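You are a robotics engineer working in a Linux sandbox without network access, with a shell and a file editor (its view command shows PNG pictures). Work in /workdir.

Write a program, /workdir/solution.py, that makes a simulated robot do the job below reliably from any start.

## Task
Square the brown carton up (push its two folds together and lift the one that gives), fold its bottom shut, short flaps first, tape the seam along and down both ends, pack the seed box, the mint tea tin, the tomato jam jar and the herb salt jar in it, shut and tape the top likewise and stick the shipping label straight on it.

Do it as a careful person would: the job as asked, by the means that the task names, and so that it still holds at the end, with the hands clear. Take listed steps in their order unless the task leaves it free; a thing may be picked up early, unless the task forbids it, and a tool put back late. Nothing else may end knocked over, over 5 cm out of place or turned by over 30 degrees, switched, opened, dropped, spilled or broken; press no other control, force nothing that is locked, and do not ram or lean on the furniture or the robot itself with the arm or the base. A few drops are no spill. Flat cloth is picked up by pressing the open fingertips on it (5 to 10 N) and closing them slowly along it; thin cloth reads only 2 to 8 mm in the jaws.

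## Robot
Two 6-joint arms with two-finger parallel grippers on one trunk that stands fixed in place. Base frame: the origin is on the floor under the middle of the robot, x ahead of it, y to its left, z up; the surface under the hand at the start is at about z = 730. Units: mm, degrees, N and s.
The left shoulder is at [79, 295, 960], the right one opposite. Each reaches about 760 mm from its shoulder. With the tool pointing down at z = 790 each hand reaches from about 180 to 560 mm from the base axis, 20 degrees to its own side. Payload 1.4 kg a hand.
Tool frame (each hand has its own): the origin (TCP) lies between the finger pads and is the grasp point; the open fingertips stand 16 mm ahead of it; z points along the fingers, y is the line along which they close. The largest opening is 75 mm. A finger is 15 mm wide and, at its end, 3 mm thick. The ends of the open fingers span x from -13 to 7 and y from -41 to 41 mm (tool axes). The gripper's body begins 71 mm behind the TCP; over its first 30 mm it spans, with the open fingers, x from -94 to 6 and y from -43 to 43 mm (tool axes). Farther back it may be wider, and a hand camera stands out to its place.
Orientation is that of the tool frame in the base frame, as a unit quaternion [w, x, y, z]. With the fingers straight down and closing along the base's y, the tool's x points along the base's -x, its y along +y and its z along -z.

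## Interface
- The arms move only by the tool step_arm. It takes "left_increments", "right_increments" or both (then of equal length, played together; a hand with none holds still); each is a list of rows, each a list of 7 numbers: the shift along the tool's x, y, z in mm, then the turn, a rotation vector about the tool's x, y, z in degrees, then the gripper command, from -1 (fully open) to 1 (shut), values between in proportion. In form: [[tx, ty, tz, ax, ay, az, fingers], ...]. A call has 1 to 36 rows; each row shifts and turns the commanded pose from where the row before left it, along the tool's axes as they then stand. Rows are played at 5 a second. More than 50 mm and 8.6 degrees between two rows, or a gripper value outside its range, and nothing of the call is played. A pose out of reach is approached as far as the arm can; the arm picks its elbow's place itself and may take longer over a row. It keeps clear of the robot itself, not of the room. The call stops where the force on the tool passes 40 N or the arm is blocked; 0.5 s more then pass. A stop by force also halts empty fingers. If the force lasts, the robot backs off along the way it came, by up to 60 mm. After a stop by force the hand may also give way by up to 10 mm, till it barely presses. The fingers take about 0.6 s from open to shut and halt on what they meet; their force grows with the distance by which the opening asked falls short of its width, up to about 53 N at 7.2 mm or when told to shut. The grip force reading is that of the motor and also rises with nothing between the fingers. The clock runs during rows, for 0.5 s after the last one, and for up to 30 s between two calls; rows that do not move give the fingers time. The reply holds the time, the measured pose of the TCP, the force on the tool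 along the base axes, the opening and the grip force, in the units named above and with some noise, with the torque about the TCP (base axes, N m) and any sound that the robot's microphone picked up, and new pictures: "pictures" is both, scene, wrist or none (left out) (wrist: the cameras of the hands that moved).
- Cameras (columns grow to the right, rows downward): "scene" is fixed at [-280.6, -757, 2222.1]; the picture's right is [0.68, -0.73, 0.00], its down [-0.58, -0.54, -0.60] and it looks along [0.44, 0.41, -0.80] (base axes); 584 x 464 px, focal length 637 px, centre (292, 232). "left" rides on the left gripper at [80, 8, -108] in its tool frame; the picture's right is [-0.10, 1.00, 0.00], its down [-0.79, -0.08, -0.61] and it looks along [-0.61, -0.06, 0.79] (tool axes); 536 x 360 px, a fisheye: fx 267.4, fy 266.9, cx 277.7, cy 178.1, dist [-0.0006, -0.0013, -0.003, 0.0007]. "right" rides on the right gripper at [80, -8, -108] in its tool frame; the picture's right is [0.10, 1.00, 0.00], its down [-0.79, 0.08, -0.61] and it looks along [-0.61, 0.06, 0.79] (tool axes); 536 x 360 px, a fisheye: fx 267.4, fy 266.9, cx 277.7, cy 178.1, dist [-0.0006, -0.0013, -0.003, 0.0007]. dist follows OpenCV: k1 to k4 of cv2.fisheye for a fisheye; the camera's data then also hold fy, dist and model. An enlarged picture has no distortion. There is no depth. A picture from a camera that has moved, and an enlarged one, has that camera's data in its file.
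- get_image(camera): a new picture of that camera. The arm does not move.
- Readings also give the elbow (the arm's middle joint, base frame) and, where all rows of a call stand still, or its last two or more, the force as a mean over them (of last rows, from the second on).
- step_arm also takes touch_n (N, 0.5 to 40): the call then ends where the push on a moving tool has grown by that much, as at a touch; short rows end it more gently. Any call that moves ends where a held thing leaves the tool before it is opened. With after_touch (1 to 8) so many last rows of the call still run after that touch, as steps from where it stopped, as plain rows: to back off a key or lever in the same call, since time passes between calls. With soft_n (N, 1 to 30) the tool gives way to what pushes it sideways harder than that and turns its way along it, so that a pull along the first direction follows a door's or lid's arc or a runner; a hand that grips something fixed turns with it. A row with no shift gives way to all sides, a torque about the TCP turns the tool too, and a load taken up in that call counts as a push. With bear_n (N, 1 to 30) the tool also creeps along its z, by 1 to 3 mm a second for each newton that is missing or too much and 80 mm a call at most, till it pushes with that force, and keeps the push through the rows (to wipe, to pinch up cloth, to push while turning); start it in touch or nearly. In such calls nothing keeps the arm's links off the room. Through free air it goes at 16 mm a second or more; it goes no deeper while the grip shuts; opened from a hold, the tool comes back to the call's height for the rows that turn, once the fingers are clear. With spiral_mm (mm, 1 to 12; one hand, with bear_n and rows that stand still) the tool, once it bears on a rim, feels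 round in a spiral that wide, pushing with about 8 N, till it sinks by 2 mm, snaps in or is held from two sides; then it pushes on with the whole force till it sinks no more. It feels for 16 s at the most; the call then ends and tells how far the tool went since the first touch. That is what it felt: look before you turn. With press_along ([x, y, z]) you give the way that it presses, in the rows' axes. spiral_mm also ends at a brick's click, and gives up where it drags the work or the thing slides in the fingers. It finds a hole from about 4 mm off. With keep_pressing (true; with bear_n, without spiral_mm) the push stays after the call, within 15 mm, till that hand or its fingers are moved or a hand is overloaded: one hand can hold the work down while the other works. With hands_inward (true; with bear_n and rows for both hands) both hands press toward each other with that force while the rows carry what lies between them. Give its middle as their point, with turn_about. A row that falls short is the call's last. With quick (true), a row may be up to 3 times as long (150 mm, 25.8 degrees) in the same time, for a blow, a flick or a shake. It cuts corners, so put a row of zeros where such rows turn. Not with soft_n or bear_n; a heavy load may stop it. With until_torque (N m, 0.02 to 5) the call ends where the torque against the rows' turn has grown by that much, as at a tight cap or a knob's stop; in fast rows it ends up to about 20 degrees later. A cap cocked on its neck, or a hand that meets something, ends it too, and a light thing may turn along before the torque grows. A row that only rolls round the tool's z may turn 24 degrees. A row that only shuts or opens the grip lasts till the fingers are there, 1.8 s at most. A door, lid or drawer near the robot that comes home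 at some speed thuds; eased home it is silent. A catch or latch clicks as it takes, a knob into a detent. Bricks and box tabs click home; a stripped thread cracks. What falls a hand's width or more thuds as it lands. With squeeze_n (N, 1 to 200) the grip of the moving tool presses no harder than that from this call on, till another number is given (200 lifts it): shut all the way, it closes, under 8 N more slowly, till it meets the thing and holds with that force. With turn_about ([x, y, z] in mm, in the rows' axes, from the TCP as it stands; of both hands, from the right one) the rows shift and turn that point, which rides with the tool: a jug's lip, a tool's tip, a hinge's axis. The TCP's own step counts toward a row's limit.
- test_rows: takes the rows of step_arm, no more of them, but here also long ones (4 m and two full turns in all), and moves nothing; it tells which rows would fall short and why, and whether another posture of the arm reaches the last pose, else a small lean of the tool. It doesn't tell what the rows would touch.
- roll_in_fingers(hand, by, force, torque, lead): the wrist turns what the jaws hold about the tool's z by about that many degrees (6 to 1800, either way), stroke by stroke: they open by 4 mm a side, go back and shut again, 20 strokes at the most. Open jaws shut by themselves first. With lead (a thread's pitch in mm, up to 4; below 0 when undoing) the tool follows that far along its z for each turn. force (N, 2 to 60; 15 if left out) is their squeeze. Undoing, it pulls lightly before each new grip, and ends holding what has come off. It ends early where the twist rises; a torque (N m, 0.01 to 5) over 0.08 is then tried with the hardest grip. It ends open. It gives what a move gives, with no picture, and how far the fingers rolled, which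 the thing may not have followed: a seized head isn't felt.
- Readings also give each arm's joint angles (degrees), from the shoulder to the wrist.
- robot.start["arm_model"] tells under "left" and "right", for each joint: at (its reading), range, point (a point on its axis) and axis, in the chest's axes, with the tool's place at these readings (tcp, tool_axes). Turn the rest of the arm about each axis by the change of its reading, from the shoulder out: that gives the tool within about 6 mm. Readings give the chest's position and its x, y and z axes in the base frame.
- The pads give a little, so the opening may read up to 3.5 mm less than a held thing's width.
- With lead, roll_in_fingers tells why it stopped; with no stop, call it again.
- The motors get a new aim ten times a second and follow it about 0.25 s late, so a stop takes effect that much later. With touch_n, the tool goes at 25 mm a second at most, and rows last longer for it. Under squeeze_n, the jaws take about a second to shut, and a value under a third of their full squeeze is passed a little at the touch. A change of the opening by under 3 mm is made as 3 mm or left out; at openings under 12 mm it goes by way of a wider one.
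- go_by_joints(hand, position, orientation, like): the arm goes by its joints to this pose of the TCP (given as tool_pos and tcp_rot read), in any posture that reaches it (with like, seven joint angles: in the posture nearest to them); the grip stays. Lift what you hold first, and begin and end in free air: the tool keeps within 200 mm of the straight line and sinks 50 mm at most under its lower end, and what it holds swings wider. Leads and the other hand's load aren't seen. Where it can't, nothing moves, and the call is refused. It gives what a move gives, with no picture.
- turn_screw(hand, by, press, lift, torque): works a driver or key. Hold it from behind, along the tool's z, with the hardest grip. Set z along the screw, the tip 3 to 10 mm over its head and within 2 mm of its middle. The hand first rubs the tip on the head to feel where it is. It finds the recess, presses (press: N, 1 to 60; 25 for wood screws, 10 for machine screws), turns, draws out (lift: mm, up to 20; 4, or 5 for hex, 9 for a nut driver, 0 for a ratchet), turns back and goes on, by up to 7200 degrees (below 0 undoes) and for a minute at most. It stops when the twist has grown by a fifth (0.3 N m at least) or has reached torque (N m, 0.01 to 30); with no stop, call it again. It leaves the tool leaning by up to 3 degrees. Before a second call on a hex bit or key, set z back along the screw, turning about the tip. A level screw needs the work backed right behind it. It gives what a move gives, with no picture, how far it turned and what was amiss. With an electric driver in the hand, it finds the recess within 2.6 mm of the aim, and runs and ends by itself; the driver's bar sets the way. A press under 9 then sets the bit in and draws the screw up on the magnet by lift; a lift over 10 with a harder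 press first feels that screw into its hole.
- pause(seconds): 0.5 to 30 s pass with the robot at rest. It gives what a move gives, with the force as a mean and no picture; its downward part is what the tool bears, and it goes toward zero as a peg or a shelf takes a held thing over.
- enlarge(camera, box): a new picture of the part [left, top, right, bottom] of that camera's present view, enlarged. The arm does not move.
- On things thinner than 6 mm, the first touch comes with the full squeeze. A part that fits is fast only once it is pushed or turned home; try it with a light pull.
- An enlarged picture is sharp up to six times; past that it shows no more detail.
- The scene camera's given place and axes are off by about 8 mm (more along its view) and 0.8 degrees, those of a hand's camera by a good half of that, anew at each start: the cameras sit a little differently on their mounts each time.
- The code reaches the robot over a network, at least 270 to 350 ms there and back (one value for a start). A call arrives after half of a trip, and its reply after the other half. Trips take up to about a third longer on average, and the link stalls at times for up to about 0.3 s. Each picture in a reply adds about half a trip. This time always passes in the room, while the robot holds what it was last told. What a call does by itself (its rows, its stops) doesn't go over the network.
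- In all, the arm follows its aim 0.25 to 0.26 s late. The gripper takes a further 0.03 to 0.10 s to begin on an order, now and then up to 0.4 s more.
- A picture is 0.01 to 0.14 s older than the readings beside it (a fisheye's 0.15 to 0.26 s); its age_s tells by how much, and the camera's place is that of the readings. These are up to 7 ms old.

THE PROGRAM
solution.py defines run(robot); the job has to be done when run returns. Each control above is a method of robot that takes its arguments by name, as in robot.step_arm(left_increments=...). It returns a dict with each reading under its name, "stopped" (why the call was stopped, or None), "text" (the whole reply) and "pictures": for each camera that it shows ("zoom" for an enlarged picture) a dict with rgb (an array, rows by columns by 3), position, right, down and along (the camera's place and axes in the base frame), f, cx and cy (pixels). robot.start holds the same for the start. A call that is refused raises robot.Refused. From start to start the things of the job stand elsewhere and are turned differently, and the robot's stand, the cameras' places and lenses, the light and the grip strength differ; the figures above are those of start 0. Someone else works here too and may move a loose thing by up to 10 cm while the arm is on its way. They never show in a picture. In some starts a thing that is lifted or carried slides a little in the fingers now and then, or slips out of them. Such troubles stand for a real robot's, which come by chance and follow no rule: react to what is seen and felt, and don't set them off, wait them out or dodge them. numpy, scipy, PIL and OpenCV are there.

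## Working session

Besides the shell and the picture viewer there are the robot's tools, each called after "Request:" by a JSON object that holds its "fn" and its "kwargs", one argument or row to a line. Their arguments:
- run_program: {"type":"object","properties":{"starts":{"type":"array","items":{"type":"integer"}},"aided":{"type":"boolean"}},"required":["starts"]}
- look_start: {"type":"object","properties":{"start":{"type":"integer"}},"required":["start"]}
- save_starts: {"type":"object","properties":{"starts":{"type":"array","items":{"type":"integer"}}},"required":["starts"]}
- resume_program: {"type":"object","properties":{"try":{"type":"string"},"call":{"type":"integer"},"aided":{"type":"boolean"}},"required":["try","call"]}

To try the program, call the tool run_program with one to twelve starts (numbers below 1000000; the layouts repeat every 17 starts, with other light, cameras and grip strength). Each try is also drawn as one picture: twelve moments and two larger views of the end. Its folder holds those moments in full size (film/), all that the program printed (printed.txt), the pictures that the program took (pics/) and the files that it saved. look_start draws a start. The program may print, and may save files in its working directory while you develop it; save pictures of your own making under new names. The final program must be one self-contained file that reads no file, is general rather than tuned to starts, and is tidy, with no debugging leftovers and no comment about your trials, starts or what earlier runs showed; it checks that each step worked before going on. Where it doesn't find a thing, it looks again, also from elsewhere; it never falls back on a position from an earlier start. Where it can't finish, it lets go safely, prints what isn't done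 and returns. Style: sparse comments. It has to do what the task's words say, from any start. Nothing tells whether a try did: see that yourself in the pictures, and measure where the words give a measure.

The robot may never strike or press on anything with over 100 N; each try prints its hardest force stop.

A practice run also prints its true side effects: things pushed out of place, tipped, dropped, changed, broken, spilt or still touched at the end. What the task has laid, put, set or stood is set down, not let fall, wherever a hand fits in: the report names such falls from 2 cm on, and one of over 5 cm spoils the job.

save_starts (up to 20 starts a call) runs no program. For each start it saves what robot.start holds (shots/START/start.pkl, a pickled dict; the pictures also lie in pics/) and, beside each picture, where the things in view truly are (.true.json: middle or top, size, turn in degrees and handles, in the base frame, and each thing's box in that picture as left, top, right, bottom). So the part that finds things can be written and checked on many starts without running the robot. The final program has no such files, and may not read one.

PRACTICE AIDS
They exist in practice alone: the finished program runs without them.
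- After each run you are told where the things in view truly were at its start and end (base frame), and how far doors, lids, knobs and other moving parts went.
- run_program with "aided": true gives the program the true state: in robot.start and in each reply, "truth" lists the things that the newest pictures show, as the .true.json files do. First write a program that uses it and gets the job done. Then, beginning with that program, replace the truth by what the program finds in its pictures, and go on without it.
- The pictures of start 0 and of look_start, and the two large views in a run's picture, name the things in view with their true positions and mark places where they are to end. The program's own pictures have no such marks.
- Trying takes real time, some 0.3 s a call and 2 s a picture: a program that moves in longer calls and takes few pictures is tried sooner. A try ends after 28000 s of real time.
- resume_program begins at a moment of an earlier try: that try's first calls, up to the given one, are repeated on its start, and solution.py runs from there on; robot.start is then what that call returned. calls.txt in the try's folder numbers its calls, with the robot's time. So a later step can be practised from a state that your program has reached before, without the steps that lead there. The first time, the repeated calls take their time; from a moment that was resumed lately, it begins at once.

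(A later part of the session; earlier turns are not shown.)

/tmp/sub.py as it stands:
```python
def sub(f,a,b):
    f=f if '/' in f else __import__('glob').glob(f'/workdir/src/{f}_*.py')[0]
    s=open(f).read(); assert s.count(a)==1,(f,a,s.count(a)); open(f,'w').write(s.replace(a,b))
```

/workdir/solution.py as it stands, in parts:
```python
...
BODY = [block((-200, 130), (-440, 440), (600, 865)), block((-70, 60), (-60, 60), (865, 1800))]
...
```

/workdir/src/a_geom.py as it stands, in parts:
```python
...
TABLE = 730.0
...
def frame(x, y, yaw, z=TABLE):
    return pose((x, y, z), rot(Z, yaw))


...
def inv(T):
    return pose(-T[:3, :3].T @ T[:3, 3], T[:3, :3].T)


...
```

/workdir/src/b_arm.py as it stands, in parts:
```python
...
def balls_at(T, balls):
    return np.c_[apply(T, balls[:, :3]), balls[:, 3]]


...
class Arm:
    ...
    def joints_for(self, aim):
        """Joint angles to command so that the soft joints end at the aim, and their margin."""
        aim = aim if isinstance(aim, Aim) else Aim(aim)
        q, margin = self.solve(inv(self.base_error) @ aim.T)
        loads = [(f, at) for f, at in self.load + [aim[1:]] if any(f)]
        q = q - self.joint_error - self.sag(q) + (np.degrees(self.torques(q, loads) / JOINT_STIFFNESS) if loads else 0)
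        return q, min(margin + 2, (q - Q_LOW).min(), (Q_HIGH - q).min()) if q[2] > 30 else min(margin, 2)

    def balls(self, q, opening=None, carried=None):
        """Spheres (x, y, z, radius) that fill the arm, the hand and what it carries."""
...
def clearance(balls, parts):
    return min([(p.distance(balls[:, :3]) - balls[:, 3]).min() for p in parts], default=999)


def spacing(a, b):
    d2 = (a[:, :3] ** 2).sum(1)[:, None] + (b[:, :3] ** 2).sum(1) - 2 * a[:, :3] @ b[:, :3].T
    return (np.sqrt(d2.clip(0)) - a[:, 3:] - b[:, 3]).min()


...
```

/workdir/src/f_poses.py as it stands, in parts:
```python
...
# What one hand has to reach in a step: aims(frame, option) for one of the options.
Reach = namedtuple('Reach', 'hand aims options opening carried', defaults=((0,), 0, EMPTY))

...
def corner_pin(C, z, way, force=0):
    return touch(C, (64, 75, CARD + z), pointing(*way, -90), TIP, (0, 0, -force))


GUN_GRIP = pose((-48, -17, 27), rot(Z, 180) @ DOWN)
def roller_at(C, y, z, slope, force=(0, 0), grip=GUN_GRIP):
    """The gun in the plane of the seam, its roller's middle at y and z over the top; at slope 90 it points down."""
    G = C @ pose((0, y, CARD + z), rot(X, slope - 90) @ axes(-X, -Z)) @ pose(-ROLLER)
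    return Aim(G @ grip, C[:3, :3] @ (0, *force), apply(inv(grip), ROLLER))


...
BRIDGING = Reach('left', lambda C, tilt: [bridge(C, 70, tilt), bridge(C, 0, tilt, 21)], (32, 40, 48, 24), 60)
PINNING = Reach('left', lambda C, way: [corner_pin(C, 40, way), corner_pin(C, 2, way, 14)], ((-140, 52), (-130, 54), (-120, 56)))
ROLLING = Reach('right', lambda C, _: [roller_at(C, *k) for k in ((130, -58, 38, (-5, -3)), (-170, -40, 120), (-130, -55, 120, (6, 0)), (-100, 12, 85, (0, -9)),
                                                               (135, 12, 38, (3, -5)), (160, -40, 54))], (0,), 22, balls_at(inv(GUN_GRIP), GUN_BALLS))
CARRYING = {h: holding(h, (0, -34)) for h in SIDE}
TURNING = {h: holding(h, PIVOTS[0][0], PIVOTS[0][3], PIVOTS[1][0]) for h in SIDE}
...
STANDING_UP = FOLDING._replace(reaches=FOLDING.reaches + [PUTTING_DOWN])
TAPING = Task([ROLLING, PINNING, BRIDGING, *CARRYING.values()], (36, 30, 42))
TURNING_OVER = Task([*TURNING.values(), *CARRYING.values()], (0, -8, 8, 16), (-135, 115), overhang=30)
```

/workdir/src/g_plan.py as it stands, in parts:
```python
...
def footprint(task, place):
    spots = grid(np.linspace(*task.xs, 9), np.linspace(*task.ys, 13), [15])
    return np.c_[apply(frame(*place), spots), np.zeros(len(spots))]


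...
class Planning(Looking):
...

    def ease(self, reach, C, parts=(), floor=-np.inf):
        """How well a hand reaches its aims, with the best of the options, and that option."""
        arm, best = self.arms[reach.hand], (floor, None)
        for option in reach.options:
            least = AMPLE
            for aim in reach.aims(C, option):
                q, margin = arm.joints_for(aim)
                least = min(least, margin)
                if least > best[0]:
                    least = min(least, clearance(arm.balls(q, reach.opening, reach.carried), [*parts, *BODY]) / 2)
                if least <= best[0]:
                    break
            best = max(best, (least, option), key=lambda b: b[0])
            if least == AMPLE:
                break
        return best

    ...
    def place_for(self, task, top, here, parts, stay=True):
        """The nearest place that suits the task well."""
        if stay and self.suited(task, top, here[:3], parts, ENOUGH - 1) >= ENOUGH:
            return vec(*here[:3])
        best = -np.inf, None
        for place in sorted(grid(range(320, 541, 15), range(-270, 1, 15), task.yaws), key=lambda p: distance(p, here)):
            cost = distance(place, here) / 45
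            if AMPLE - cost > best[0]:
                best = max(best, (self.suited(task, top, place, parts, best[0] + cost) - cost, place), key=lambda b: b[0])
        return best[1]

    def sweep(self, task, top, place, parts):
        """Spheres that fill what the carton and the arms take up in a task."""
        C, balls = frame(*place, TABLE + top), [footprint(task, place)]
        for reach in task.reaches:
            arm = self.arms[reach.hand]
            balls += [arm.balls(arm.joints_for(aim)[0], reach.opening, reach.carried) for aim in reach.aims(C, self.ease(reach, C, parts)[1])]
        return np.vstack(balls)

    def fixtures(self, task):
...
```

```bash
cd /workdir; python3 - <<'E'
exec(open('/tmp/sub.py').read())
sub('f',"""'hand aims options opening carried', defaults=((0,), 0, EMPTY))""","""'hand aims options opening carried beside', defaults=((0,), 0, EMPTY, None))""")
s=open('src/f_poses.py').read()
a=s.index('PINNING = '); b=s.index('CARRYING = ')
s=s[:a]+'''ROLLING = Reach('right', lambda C, _: [roller_at(C, *k) for k in ((130, -58, 39, (-5, -3)), (135, 12, 39, (3, -5)), (160, -40, 54), (-170, -40, 120),
                                                               (-130, -55, 120, (6, 0)), (-100, 12, 85, (0, -9)))], (0,), 22, balls_at(inv(GUN_GRIP), GUN_BALLS))
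PINNING = Reach('left', lambda C, way: [corner_pin(C, 2, way, 14), corner_pin(C, 40, way)], ((-140, 54), (-130, 56), (-137, 60), (-125, 58)), beside=ROLLING)
'''+s[b:]
open('src/f_poses.py','w').write(s)
sub('f',"(36, 30, 42))","(36, 31, 41, 26))")
sub('g','''        arm, best = self.arms[reach.hand], (floor, None)
''','''        arm, best = self.arms[reach.hand], (floor, None)
        other = self.filled_by(reach.beside, C, 0) if reach.beside else None
''')
sub('g','''                    least = min(least, clearance(arm.balls(q, reach.opening, reach.carried), [*parts, *BODY]) / 2)
''','''                    balls = arm.balls(q, reach.opening, reach.carried)
                    least = min(least, clearance(balls, [*parts, *BODY]) / 2, spacing(balls, other) / 2 if reach.beside else least)
''')
sub('g','''    def ease(self,''','''    def filled_by(self, reach, C, option):
        arm = self.arms[reach.hand]
        return np.vstack([arm.balls(arm.joints_for(aim)[0], reach.opening, reach.carried) for aim in reach.aims(C, option)])

    def ease(self,''')
sub('g','''        C, balls = frame(*place, TABLE + top), [footprint(task, place)]
        for reach in task.reaches:
            arm = self.arms[reach.hand]
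            balls += [arm.balls(arm.joints_for(aim)[0], reach.opening, reach.carried) for aim in reach.aims(C, self.ease(reach, C, parts)[1])]
        return np.vstack(balls)
''','''        C = frame(*place, TABLE + top)
        return np.vstack([footprint(task, place)] + [self.filled_by(r, C, self.ease(r, C, parts)[1]) for r in task.reaches])
''')
sub('g',"range(320, 541, 15)","range(305, 541, 15)")
E
sed -i 's/, 38, /, 39, /g' src/j_tape.py
cat > /tmp/par.sh <<'E'
(OMP_NUM_THREADS=1 python3 $1 0 1 2 3 4 5 6 7 8 > /tmp/o1 2>&1 &  OMP_NUM_THREADS=1 python3 $1 9 10 11 12 13 14 15 16 >/tmp/o2 2>&1; wait); cat /tmp/o1 /tmp/o2
E
sh /tmp/par.sh /tmp/pl1.py
```

```text
0 e 220 455,-15,8:8 440,-75,8:8 440,-75,41:8 440,-75,16:8 485,-120,0:8 470,-120,36:8 | way: ['toma'] t11
1 e 230 410,-150,16:8 425,-165,8:6 410,-165,31:8 410,-165,16:8 425,-195,-8:8 380,-180,26:8 | way: ['seed', 'toma'] t5
2 e 330 500,-165,0:8 455,-165,0:8 500,-120,41:8 500,-120,16:8 500,-120,0:8 500,-105,41:8 | way: ['toma'] t10
3 e 180 360,-37,0:4 440,-75,8:8 440,-75,41:8 440,-75,16:8 485,-135,0:8 425,-135,31:8 | way: [] t15
4 e 230 410,-137,0:8 410,-165,0:8 410,-165,31:8 410,-165,16:8 425,-195,-8:8 380,-180,26:8 | way: ['seed'] t6
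5 e 330 510,-87,0:8 470,-135,0:8 500,-120,41:8 500,-120,16:8 500,-120,0:8 500,-105,41:8 | way: [] t7
6 e 330 470,-75,8:8 470,-120,0:8 500,-120,41:8 500,-120,16:8 500,-120,0:8 500,-105,41:8 | way: ['toma'] t5
7 e 230 410,-165,8:8 410,-195,0:8 380,-195,26:8 380,-195,16:8 410,-225,-8:8 380,-180,26:8 | way: [] t6
8 e 275 460,-137,0:8 455,-165,0:8 440,-195,31:8 440,-195,16:8 455,-210,0:8 485,-240,41:-11 | way: [] t4
9 e 280 453,-174,2:8 440,-195,0:8 440,-195,31:8 440,-195,16:8 455,-210,0:8 485,-240,41:-11 | way: [] t6
10 e 180 360,-237,0:8 365,-255,0:8 365,-255,26:8 365,-255,16:8 395,-270,0:8 380,-180,26:8 | way: ['seed'] t4
11 e 330 510,-87,0:8 470,-135,0:8 500,-120,41:8 500,-120,16:8 500,-120,0:8 500,-105,41:8 | way: [] t8
12 e 280 460,-37,0:8 440,-75,8:8 440,-75,41:8 440,-75,16:8 485,-135,0:8 470,-135,36:8 | way: ['mint'] t12
13 e 130 395,-105,0:-12 395,-150,0:8 380,-150,31:8 380,-150,16:8 410,-225,-8:8 380,-180,26:8 | way: [] t8
14 e 230 350,-210,0:8 350,-240,0:8 380,-240,26:8 380,-240,16:8 410,-270,8:8 380,-180,26:8 | way: ['seed'] t4
15 e 240 395,-105,16:8 410,-135,8:8 410,-165,31:8 410,-165,16:8 425,-195,-8:8 425,-150,31:8 | way: ['seed'] t8
16 e 180 335,-155,-10:7 335,-195,0:8 335,-195,26:8 335,-195,16:8 380,-255,-8:8 380,-180,26:8 | way: ['seed'] t7
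```

```bash
cd /workdir; wc -l src/*.py; cat dev/build.sh; cat dev/wrap.py; cat /tmp/sub.py; cat /tmp/par.sh; ls /tmp/*.py | head -80
```

```text
  163 src/a_geom.py
  256 src/b_arm.py
  278 src/c_vision.py
   79 src/d_shapes.py
  212 src/e_look.py
  154 src/f_poses.py
  111 src/g_plan.py
  202 src/h_items.py
  164 src/i_carton.py
  162 src/j_tape.py
   80 src/k_job.py
 1861 total
# build.sh [extra.py]: development build; 'final' builds the clean program
cd /workdir
if [ "$1" = final ]; then cat src/*.py > solution.py; else cat src/*.py dev/wrap.py $1 > solution.py; fi
python3 -m pyflakes solution.py 2>/dev/null | grep -v "redefinition\|imported but" ; python3 -c "import ast;ast.parse(open('solution.py').read())"

# ---- development wrapper
import pickle, time, sys, copy, traceback
np.set_printoptions(precision=1, suppress=True, linewidth=170)
class Log:
    def __init__(s, robot):
        s.r, s.start, s.Refused, s.L, s.truth = robot, robot.start, robot.Refused, [], {}
        s.note(robot.start)
    def note(s, r):
        for t in r.get('truth', []): s.truth[t['name']] = {**t, 'n': len(s.L)}
    def __getattr__(s, n):
        def f(**k):
            r = getattr(s.r, n)(**k); s.L.append((n, k, r)); s.note(r); return r
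        return f
def sub(f,a,b):
    f=f if '/' in f else __import__('glob').glob(f'/workdir/src/{f}_*.py')[0]
    s=open(f).read(); assert s.count(a)==1,(f,a,s.count(a)); open(f,'w').write(s.replace(a,b))
(OMP_NUM_THREADS=1 python3 $1 0 1 2 3 4 5 6 7 8 > /tmp/o1 2>&1 &  OMP_NUM_THREADS=1 python3 $1 9 10 11 12 13 14 15 16 >/tmp/o2 2>&1; wait); cat /tmp/o1 /tmp/o2
/tmp/a.py
/tmp/c1.py
/tmp/c2.py
/tmp/c3.py
/tmp/c4.py
/tmp/c5.py
/tmp/c6.py
/tmp/c7.py
/tmp/c8.py
/tmp/col.py
/tmp/dry2.py
/tmp/f1.py
/tmp/f2.py
/tmp/f3.py
/tmp/feas.py
/tmp/feas2.py
/tmp/k1.py
/tmp/p1.py
/tmp/p2.py
/tmp/p3.py
/tmp/p4.py
/tmp/p5.py
/tmp/pl1.py
/tmp/s.py
/tmp/sub.py
/tmp/t.py
/tmp/w.py
```

```bash
cd /workdir; cat src/a_geom.py src/b_arm.py
```

```text
"""Build a carton, pack it, seal it and label it. Units: mm, degrees, N."""
import itertools
from collections import namedtuple
from functools import cached_property

import cv2
import numpy as np
from scipy.optimize import least_squares

X, Y, Z = np.eye(3)
TABLE = 730.0


class Trouble(Exception):
    """A step did not work."""


class Slipped(Trouble):
    """The held thing left the fingers."""


# ---------------------------------------------------------------- geometry

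def vec(*a):
    return np.array(a, float)


def unit(v):
    v = np.asarray(v, float)
    return v / np.maximum(np.linalg.norm(v, axis=-1, keepdims=True), 1e-9)


def cos(deg):
    return np.cos(np.radians(deg))


def sin(deg):
    return np.sin(np.radians(deg))


def wrap(deg, period=360):
    return (deg + period / 2) % period - period / 2


def spin(v):
    return cv2.Rodrigues(np.radians(np.asarray(v, float)))[0]


def rot(axis, deg):
    return spin(np.asarray(axis) * float(deg))


def rotvec(R):
    return np.degrees(cv2.Rodrigues(np.ascontiguousarray(R))[0].ravel())


def axes(z, x):
    z = unit(z)
    x = unit(x - z * (z @ x))
    return np.column_stack([x, np.cross(z, x), z])


def pose(p=(0, 0, 0), R=None):
    T = np.eye(4)
    T[:3, 3] = p
    if R is not None:
        T[:3, :3] = R
    return T


def frame(x, y, yaw, z=TABLE):
    return pose((x, y, z), rot(Z, yaw))


def planar(T):
    return vec(T[0, 3], T[1, 3], np.degrees(np.arctan2(T[1, 0], T[0, 0])))


def inv(T):
    return pose(-T[:3, :3].T @ T[:3, 3], T[:3, :3].T)


def apply(T, p):
    return np.asarray(p, float) @ T[:3, :3].T + T[:3, 3]


def shifted(T, d):
    return pose(T[:3, 3] + d, T[:3, :3])


def blend(A, B, t):
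    return pose(A[:3, 3] + t * (B[:3, 3] - A[:3, 3]), A[:3, :3] @ spin(t * rotvec(A[:3, :3].T @ B[:3, :3])))


def gap(A, B):
    return np.linalg.norm(A[:3, 3] - B[:3, 3]), np.linalg.norm(rotvec(A[:3, :3].T @ B[:3, :3]))


def pointing(azimuth, tilt, roll=0):
    """Tool axes: tilted from straight down towards the azimuth, with the camera underneath at roll 0."""
    return rot(Z, azimuth) @ rot(Y, 180 - tilt) @ rot(Z, roll)


DOWN = pointing(0, 0)


class Part:
    """A convex prism: a counter-clockwise outline in the xy plane of T, from z0 to z1."""

    def __init__(self, outline, z0, z1, colour, T=None):
        self.outline, self.z0, self.z1, self.colour = np.asarray(outline, float), z0, z1, colour
        self.T = pose() if T is None else T

    def moved(self, T):
        return Part(self.outline, self.z0, self.z1, self.colour, T @ self.T)

    def corners(self):
        return apply(self.T, [(x, y, z) for z in (self.z0, self.z1) for x, y in self.outline])

    @cached_property
    def planes(self):
        along = unit(np.roll(self.outline, -1, 0) - self.outline)
        out = np.c_[along[:, 1], -along[:, 0]]
        normals = np.vstack([np.c_[out, np.zeros(len(out))], -Z, Z]) @ self.T[:3, :3].T
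        return normals, np.r_[(out * self.outline).sum(1), -self.z0, self.z1] + normals @ self.T[:3, 3]

    def distance(self, points):
        normals, offsets = self.planes
        d = points @ normals.T - offsets
        side, end = d[:, :-2].max(1), d[:, -2:].max(1)
        return np.where((side > 0) & (end > 0), np.hypot(side, end), np.maximum(side, end))

    def blocks(self, eye, points):
        """Which of the segments from the eye to the points pass through the part."""
        normals, offsets = self.planes
        slope = (points - eye) @ normals.T
        t = (offsets - normals @ eye) / np.where(abs(slope) < 1e-9, 1e-9, slope)
        enter = np.where(slope < 0, t, 0).max(1)
        return enter < np.where(slope >= 0, t, 1).min(1).clip(max=1)


def block(xs, ys, zs, colour=None, T=None):
    (x0, x1), (y0, y1) = sorted(xs), sorted(ys)
    return Part([(x0, y0), (x1, y0), (x1, y1), (x0, y1)], *sorted(zs), colour, T)


def cylinder(radius, zs, colour, centre=(0, 0)):
    a = np.arange(0, 360, 15)
    return Part(np.c_[cos(a), sin(a)] * radius * 1.005 + centre, *zs, colour)


def placed(parts, T):
    return [p.moved(T) for p in parts]


def corners_of(parts):
    return np.vstack([p.corners() for p in parts])


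def grid(xs, ys, zs=(TABLE,)):
    return np.array(list(itertools.product(xs, ys, zs)), float)


# ---------------------------------------------------------------- arms

SIDE = {'left': 1.0, 'right': -1.0}
OTHER = {'left': 'right', 'right': 'left'}
Q_LOW, Q_HIGH = vec(-148, -88, 2, -88, 2, -118), vec(173, 118, 175, 88, 178, 118)
JOINT_STIFFNESS = vec(250, 400, 250, 20, 15, 9)  # N m per radian
SAG = vec(0, 2.1, 0, 3.9, 13, 0)  # degrees that the readings miss, per metre of the hand's lever
TIP = vec(0, 0, 16)
BODY = [block((-200, 130), (-440, 440), (600, 860)), block((-105, -25), (-40, 40), (865, 1800))]

# A tool pose, and the force that the tool is to exert at one of its points.
Aim = namedtuple('Aim', 'T force at', defaults=((0, 0, 0), (0, 0, 0)))


def touch(F, place, R, point=TIP, force=(0, 0, 0)):
    """Bring a point of the tool to a place; place, tool axes and force are given in the frame F."""
    return Aim(F @ pose(vec(*place) - R @ point, R), F[:3, :3] @ force, point)


def beads(a, b, radius):
    n = int(np.linalg.norm(np.subtract(b, a)) / radius) + 2
    return np.c_[np.linspace(a, b, n), np.full(n, radius)]


def balls_at(T, balls):
    return np.c_[apply(T, balls[:, :3]), balls[:, 3]]


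EMPTY = np.zeros((0, 4))
FINGER = np.array([(3, 12, 4), (-4, 12, 4), (1, 2, 6), (-10, 0, 5), (-1, -12, 8), (-18, -12, 7), (-3, -30, 11),
                   (-22, -28, 10), (-38, -30, 8), (-6, -52, 13), (-30, -50, 13), (-55, -50, 12), (-84, -58, 11)], float)
PALM = np.vstack([beads((-8, y, -77), (-80, y, -77), 16) for y in (-29, 0, 29)]
                 + [beads((-44, 0, -100), (-44, 0, -166), 31), beads((-10, 0, -137), (70, 0, -128), 9), [(87, 0, -120, 19)]])


def hand_balls(opening):
    x, z, r = FINGER.T
    return np.vstack([np.c_[x, s * (opening / 2 + 0.8 * r), z, r] for s in (1, -1)] + [PALM])


class Arm:
    def __init__(self, name):
        self.name, s = name, SIDE[name]
        self.base = pose((60, 300 * s, 919))
        self.points = np.array([(60, 0, 919), (80, 0, 960), (80, 0, 1224), (325, 0, 1284), (399, 0, 1284), (434, 0, 1284)]) + 300 * s * Y
        self.joint_axes = [-s * Z, Y, Y, Y, s * Z, -s * X]
        self.tool = pose((565.3, 300 * s, 1240), axes(X, -Z))
        self.mount, self.cmd, self.read = pose(), None, None
        self.set_errors(np.zeros(18))
        self.opening = 75.0
        self.release()

    def release(self):
        self.load, self.carried = [], EMPTY

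    def set_errors(self, e):
        """How the true arm differs from its readings: at the base, in the joints and at the camera."""
        self.errors = np.array(e)
        self.base_error = self.base @ pose(e[:3], spin(e[3:6] - Y)) @ inv(self.base)
        self.joint_error = self.errors[6:12]
        self.camera = shifted(self.mount, e[12:15]) @ pose(R=spin(e[15:18]))

    def chain(self, q):
        R, p, joints = np.eye(3), np.zeros(3), []
        for point, axis, angle in zip(self.points, self.joint_axes, q - vec(0, 0, 90, 0, 90, 0)):
            pivot = R @ point + p
            joints.append((pivot, R @ axis))
            R = R @ rot(axis, angle)
            p = pivot - R @ point
        return pose(p, R) @ self.tool, joints

    def solve(self, T):
        """Joint angles for a pose as read, and how many degrees they keep from the limits."""
        s, x, z = SIDE[self.name], T[:3, 0], T[:3, 2]
        w = T[:3, 3] - 166.3 * z - 44 * x - vec(60, 300 * s, 960)
        azimuth = np.arctan2(w[1], w[0])
        out, across = vec(np.cos(azimuth), np.sin(azimuth), 0), vec(-np.sin(azimuth), np.cos(azimuth), 0)
        pitch = np.arctan2(-z[2], z @ out)
        pitch += 2 * np.pi * (pitch < -0.75 * np.pi)
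        ahead, under = out * np.cos(pitch) - Z * np.sin(pitch), -out * np.sin(pitch) - Z * np.cos(pitch)
        yaw = np.arcsin(np.clip(z @ across, -1, 1))
        roll = np.arctan2(-under @ T[:3, 1], under @ x)
        r, h = (w - 74 * ahead) @ out - 20, (w - 74 * ahead)[2]
        reach = np.hypot(r, h)
        bend = np.arccos(np.clip((reach ** 2 - 264 ** 2 - 252.24 ** 2) / (2 * 264 * 252.24), -1, 1))
        shoulder = np.arctan2(r, h) - np.arctan2(252.24 * np.sin(bend), 264 + 252.24 * np.cos(bend))
        q = np.degrees([-s * azimuth, shoulder, bend, pitch - shoulder - bend, s * yaw, -s * roll]) + vec(0, 0, 13.76, 76.24, 90, 0)
        return q, min((q - Q_LOW).min(), (Q_HIGH - q).min(), (516 - reach) / 2)

    def torques(self, q, loads):
        T, joints = self.chain(q)
        pivots, directions = map(np.array, zip(*joints))
        return sum((np.cross(apply(T, at) - pivots, f) * directions).sum(1) for f, at in loads) / 1000

    def sag(self, q):
        return SAG * self.torques(q, [(-Z, (-44, 0, -110))])

    def true(self, q, sag=None):
        return self.base_error @ self.chain(q + self.joint_error + (self.sag(q) if sag is None else sag))[0]

    def now(self):
        return self.true(self.solve(self.read)[0])

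    def joints_for(self, aim):
        """Joint angles to command so that the soft joints end at the aim, and their margin."""
        aim = aim if isinstance(aim, Aim) else Aim(aim)
        q, margin = self.solve(inv(self.base_error) @ aim.T)
        loads = [(f, at) for f, at in self.load + [aim[1:]] if any(f)]
        q = q - self.joint_error - self.sag(q) + (np.degrees(self.torques(q, loads) / JOINT_STIFFNESS) if loads else 0)
        return q, min(margin + 2, (q - Q_LOW).min(), (Q_HIGH - q).min()) if q[2] > 30 else min(margin, 2)

    def balls(self, q, opening=None, carried=None):
        """Spheres (x, y, z, radius) that fill the arm, the hand and what it carries."""
        T, joints = self.true(q), self.chain(q + self.joint_error)[1]
        p = [pivot for pivot, _ in joints]
        knee = p[3] - 215 * rot(joints[2][1], 13.76) @ unit(p[3] - p[2])
        hand = np.vstack([hand_balls(self.opening if opening is None else opening), self.carried if carried is None else carried])
        return np.vstack([beads(p[1] + 0.3 * (p[2] - p[1]), p[2], 40), beads(p[2], knee, 45), beads(knee, p[3], 38),
                          beads(p[3], p[4], 40), beads(p[4] - 30 * joints[4][1], p[4] + 30 * joints[4][1], 34),
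                          balls_at(T, hand)])

    def balls_now(self):
        return self.balls(self.solve(self.read)[0])


def clearance(balls, parts):
    return min([(p.distance(balls[:, :3]) - balls[:, 3]).min() for p in parts], default=999)


def spacing(a, b):
    d2 = (a[:, :3] ** 2).sum(1)[:, None] + (b[:, :3] ** 2).sum(1) - 2 * a[:, :3] @ b[:, :3].T
    return (np.sqrt(d2.clip(0)) - a[:, 3:] - b[:, 3]).min()


class Motion:
    """Moves the arms in true coordinates and keeps track of what stands on the table."""

    def __init__(self, robot):
        self.robot, self.heard, self.things = robot, [], {}
        self.arms = {h: Arm(h) for h in SIDE}
        self.left, self.right = self.arms.values()
        self.take(robot.start)
        for arm in self.arms.values():
            arm.cmd = arm.read

    def take(self, reply):
        self.reply = reply
        for h, arm in self.arms.items():
            w, *v = reply[h + '_tcp_rot']
            arm.read = pose(reply[h + '_tool_pos'], rot(unit(v), 2 * np.degrees(np.arctan2(np.linalg.norm(v), w))))
        for line in reply['text'].splitlines():
            if line.startswith('heard:'):
                self.heard += [sound.strip() for sound in line[6:].split(',')]

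    def width(self, hand):
        return self.reply[hand + '_width']

    def force(self, hand):
        return vec(*self.reply.get(hand + '_mean force', self.reply[hand + '_force']))

    def play(self, paths, openings=None, **options):
        """Play commanded poses, one a row."""
        count = max(map(len, paths.values()))
        for first in range(0, count, 36):
            rows = {h: [] for h in paths}
            for h, i in itertools.product(paths, range(first, min(first + 36, count))):
                arm, T = self.arms[h], paths[h][min(i, len(paths[h]) - 1)]
                if openings and h in openings:
                    arm.opening = openings[h][min(i, len(openings[h]) - 1)]
                mm, deg = gap(arm.cmd, T)
                T = blend(arm.cmd, T, min(1, 49 / max(mm, 1), 8.5 / max(deg, 1)))
                step, arm.cmd = inv(arm.cmd) @ T, T
                rows[h].append([*step[:3, 3].tolist(), *rotvec(step[:3, :3]).tolist(), float(1 - arm.opening / 37.5)])
            self.take(self.robot.step_arm(**{h + '_increments': r for h, r in rows.items()}, **options))
            stopped, text = self.reply['stopped'], self.reply['text']
            if stopped or 'out of reach' in text or 'would meet' in text:
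                for h in paths:
                    if stopped or any(line.startswith(h) and 'short by' in line for line in text.splitlines()):
                        self.arms[h].cmd = self.arms[h].read
                if stopped:
                    raise (Slipped if 'left the tool' in stopped else Trouble)(stopped)

    def tip(self, hand, point=TIP):
        return apply(self.arms[hand].now(), point)

    def move(self, mm=25, deg=6, hold=0, openings=None, **goals):
        """Go through the aims on straight lines, both hands in step."""
        goals = {h: g if isinstance(g, list) else [g] for h, g in goals.items()}
        paths, now = {h: [] for h in goals}, {h: self.arms[h].cmd for h in goals}
        for k in range(max(map(len, goals.values()))):
            to = {h: self.arms[h].chain(self.arms[h].joints_for(g[min(k, len(g) - 1)])[0])[0] for h, g in goals.items()}
            n = int(np.ceil(max(max(np.divide(gap(now[h], to[h]), (mm, deg))) for h in goals) + 0.01))
            for h in goals:
                paths[h] += [blend(now[h], to[h], (i + 1) / n) for i in range(n)]
            now = to
        self.play({h: p + p[-1:] * hold for h, p in paths.items()}, openings)

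    def jaws(self, hand, *openings, hold=3, **options):
        self.play({hand: [self.arms[hand].cmd] * (len(openings) + hold)}, {hand: openings}, **options)

    def rise(self, *hands, by=60, mm=20):
        self.move(mm=mm, **{h: shifted(self.arms[h].now(), by * Z) for h in hands})

    def obstacles(self, *but):
        return [p for name, parts in self.things.items() if name not in but for p in parts]

    def room(self, hand, q, parts, other=None, opening=None):
        """The least distance of an arm at these angles from the table, the robot and the parts."""
        balls = self.arms[hand].balls(q, opening)
        least = min((balls[:, 2] - balls[:, 3]).min() - TABLE, clearance(balls, parts + BODY))
        return least if other is None else min(least, spacing(balls, other))

    def travel(self, hand, goal, opening=None, hold=0, speed=1.0):
        """Go to the aim in joint space, over or round whatever is in the way."""
        arm = self.arms[hand]
        arm.opening = arm.opening if opening is None else opening
        parts, other = self.obstacles(), self.arms[OTHER[hand]].balls_now()
        start, end = arm.solve(arm.cmd)[0], arm.joints_for(goal)[0]
        room = lambda q: self.room(hand, q, parts, other)
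        need = min(25, room(start) - 3, room(end) - 3)

        def between(a, b, step):
            return list(np.linspace(a, b, int(abs(b - a).max() / step) + 2)[1:])

        def raised(q, up, back):
            T = shifted(arm.true(q), up * Z + back * unit((arm.base[:3, 3] - arm.true(q)[:3, 3]) * (1, 1, 0)))
            return np.clip(arm.joints_for(T)[0], Q_LOW + 3, Q_HIGH - 3)

        def routes():
            yield []
            for up, back in ((50, 0), (100, 20), (170, 60), (60, 100), (240, 120)):
                a, b = raised(start, up, back), raised(end, up, back)
                yield from ([raised((start + end) / 2, up, back)], [a], [b], [a, b])
            for turn, up in itertools.product((start[0], end[0], 0, -25), (0, 100)):
                home = vec(turn, -15, 90, 70, 90, (start[5] + end[5]) / 2)
                yield [raised(start, up, 0), home, raised(end, up, 0)]

        best = -np.inf, None
        for via in routes():
            stops, least = [start, *via, end], np.inf
            for q in (q for a, b in zip(stops, stops[1:]) for q in between(a, b, 4)):
                least = min(least, room(q))
                if least < best[0]:
                    break
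            best = max(best, (least, stops), key=lambda r: r[0])
            if least >= need:
                break
        if best[0] < min(need, 0) - 10:
            raise Trouble(f'the {hand} arm has no free way')
        dense = [arm.chain(q)[0] for a, b in zip(best[1], best[1][1:]) for q in between(a, b, 0.5)]
        length = np.cumsum([max(np.divide(gap(A, B), (40 * speed, 7.5 * speed))) for A, B in zip([arm.cmd] + dense, dense)])
        t = np.linspace(0, 1, int(length[-1] * 1.2) + 3)[1:]
        rows = np.searchsorted(length, length[-1] * (t - 0.35 * sin(360 * t) / np.pi / 2)).clip(max=len(dense) - 1)
        self.play({hand: [dense[i] for i in rows[:-1]] + dense[-1:] * (hold + 1)})
```

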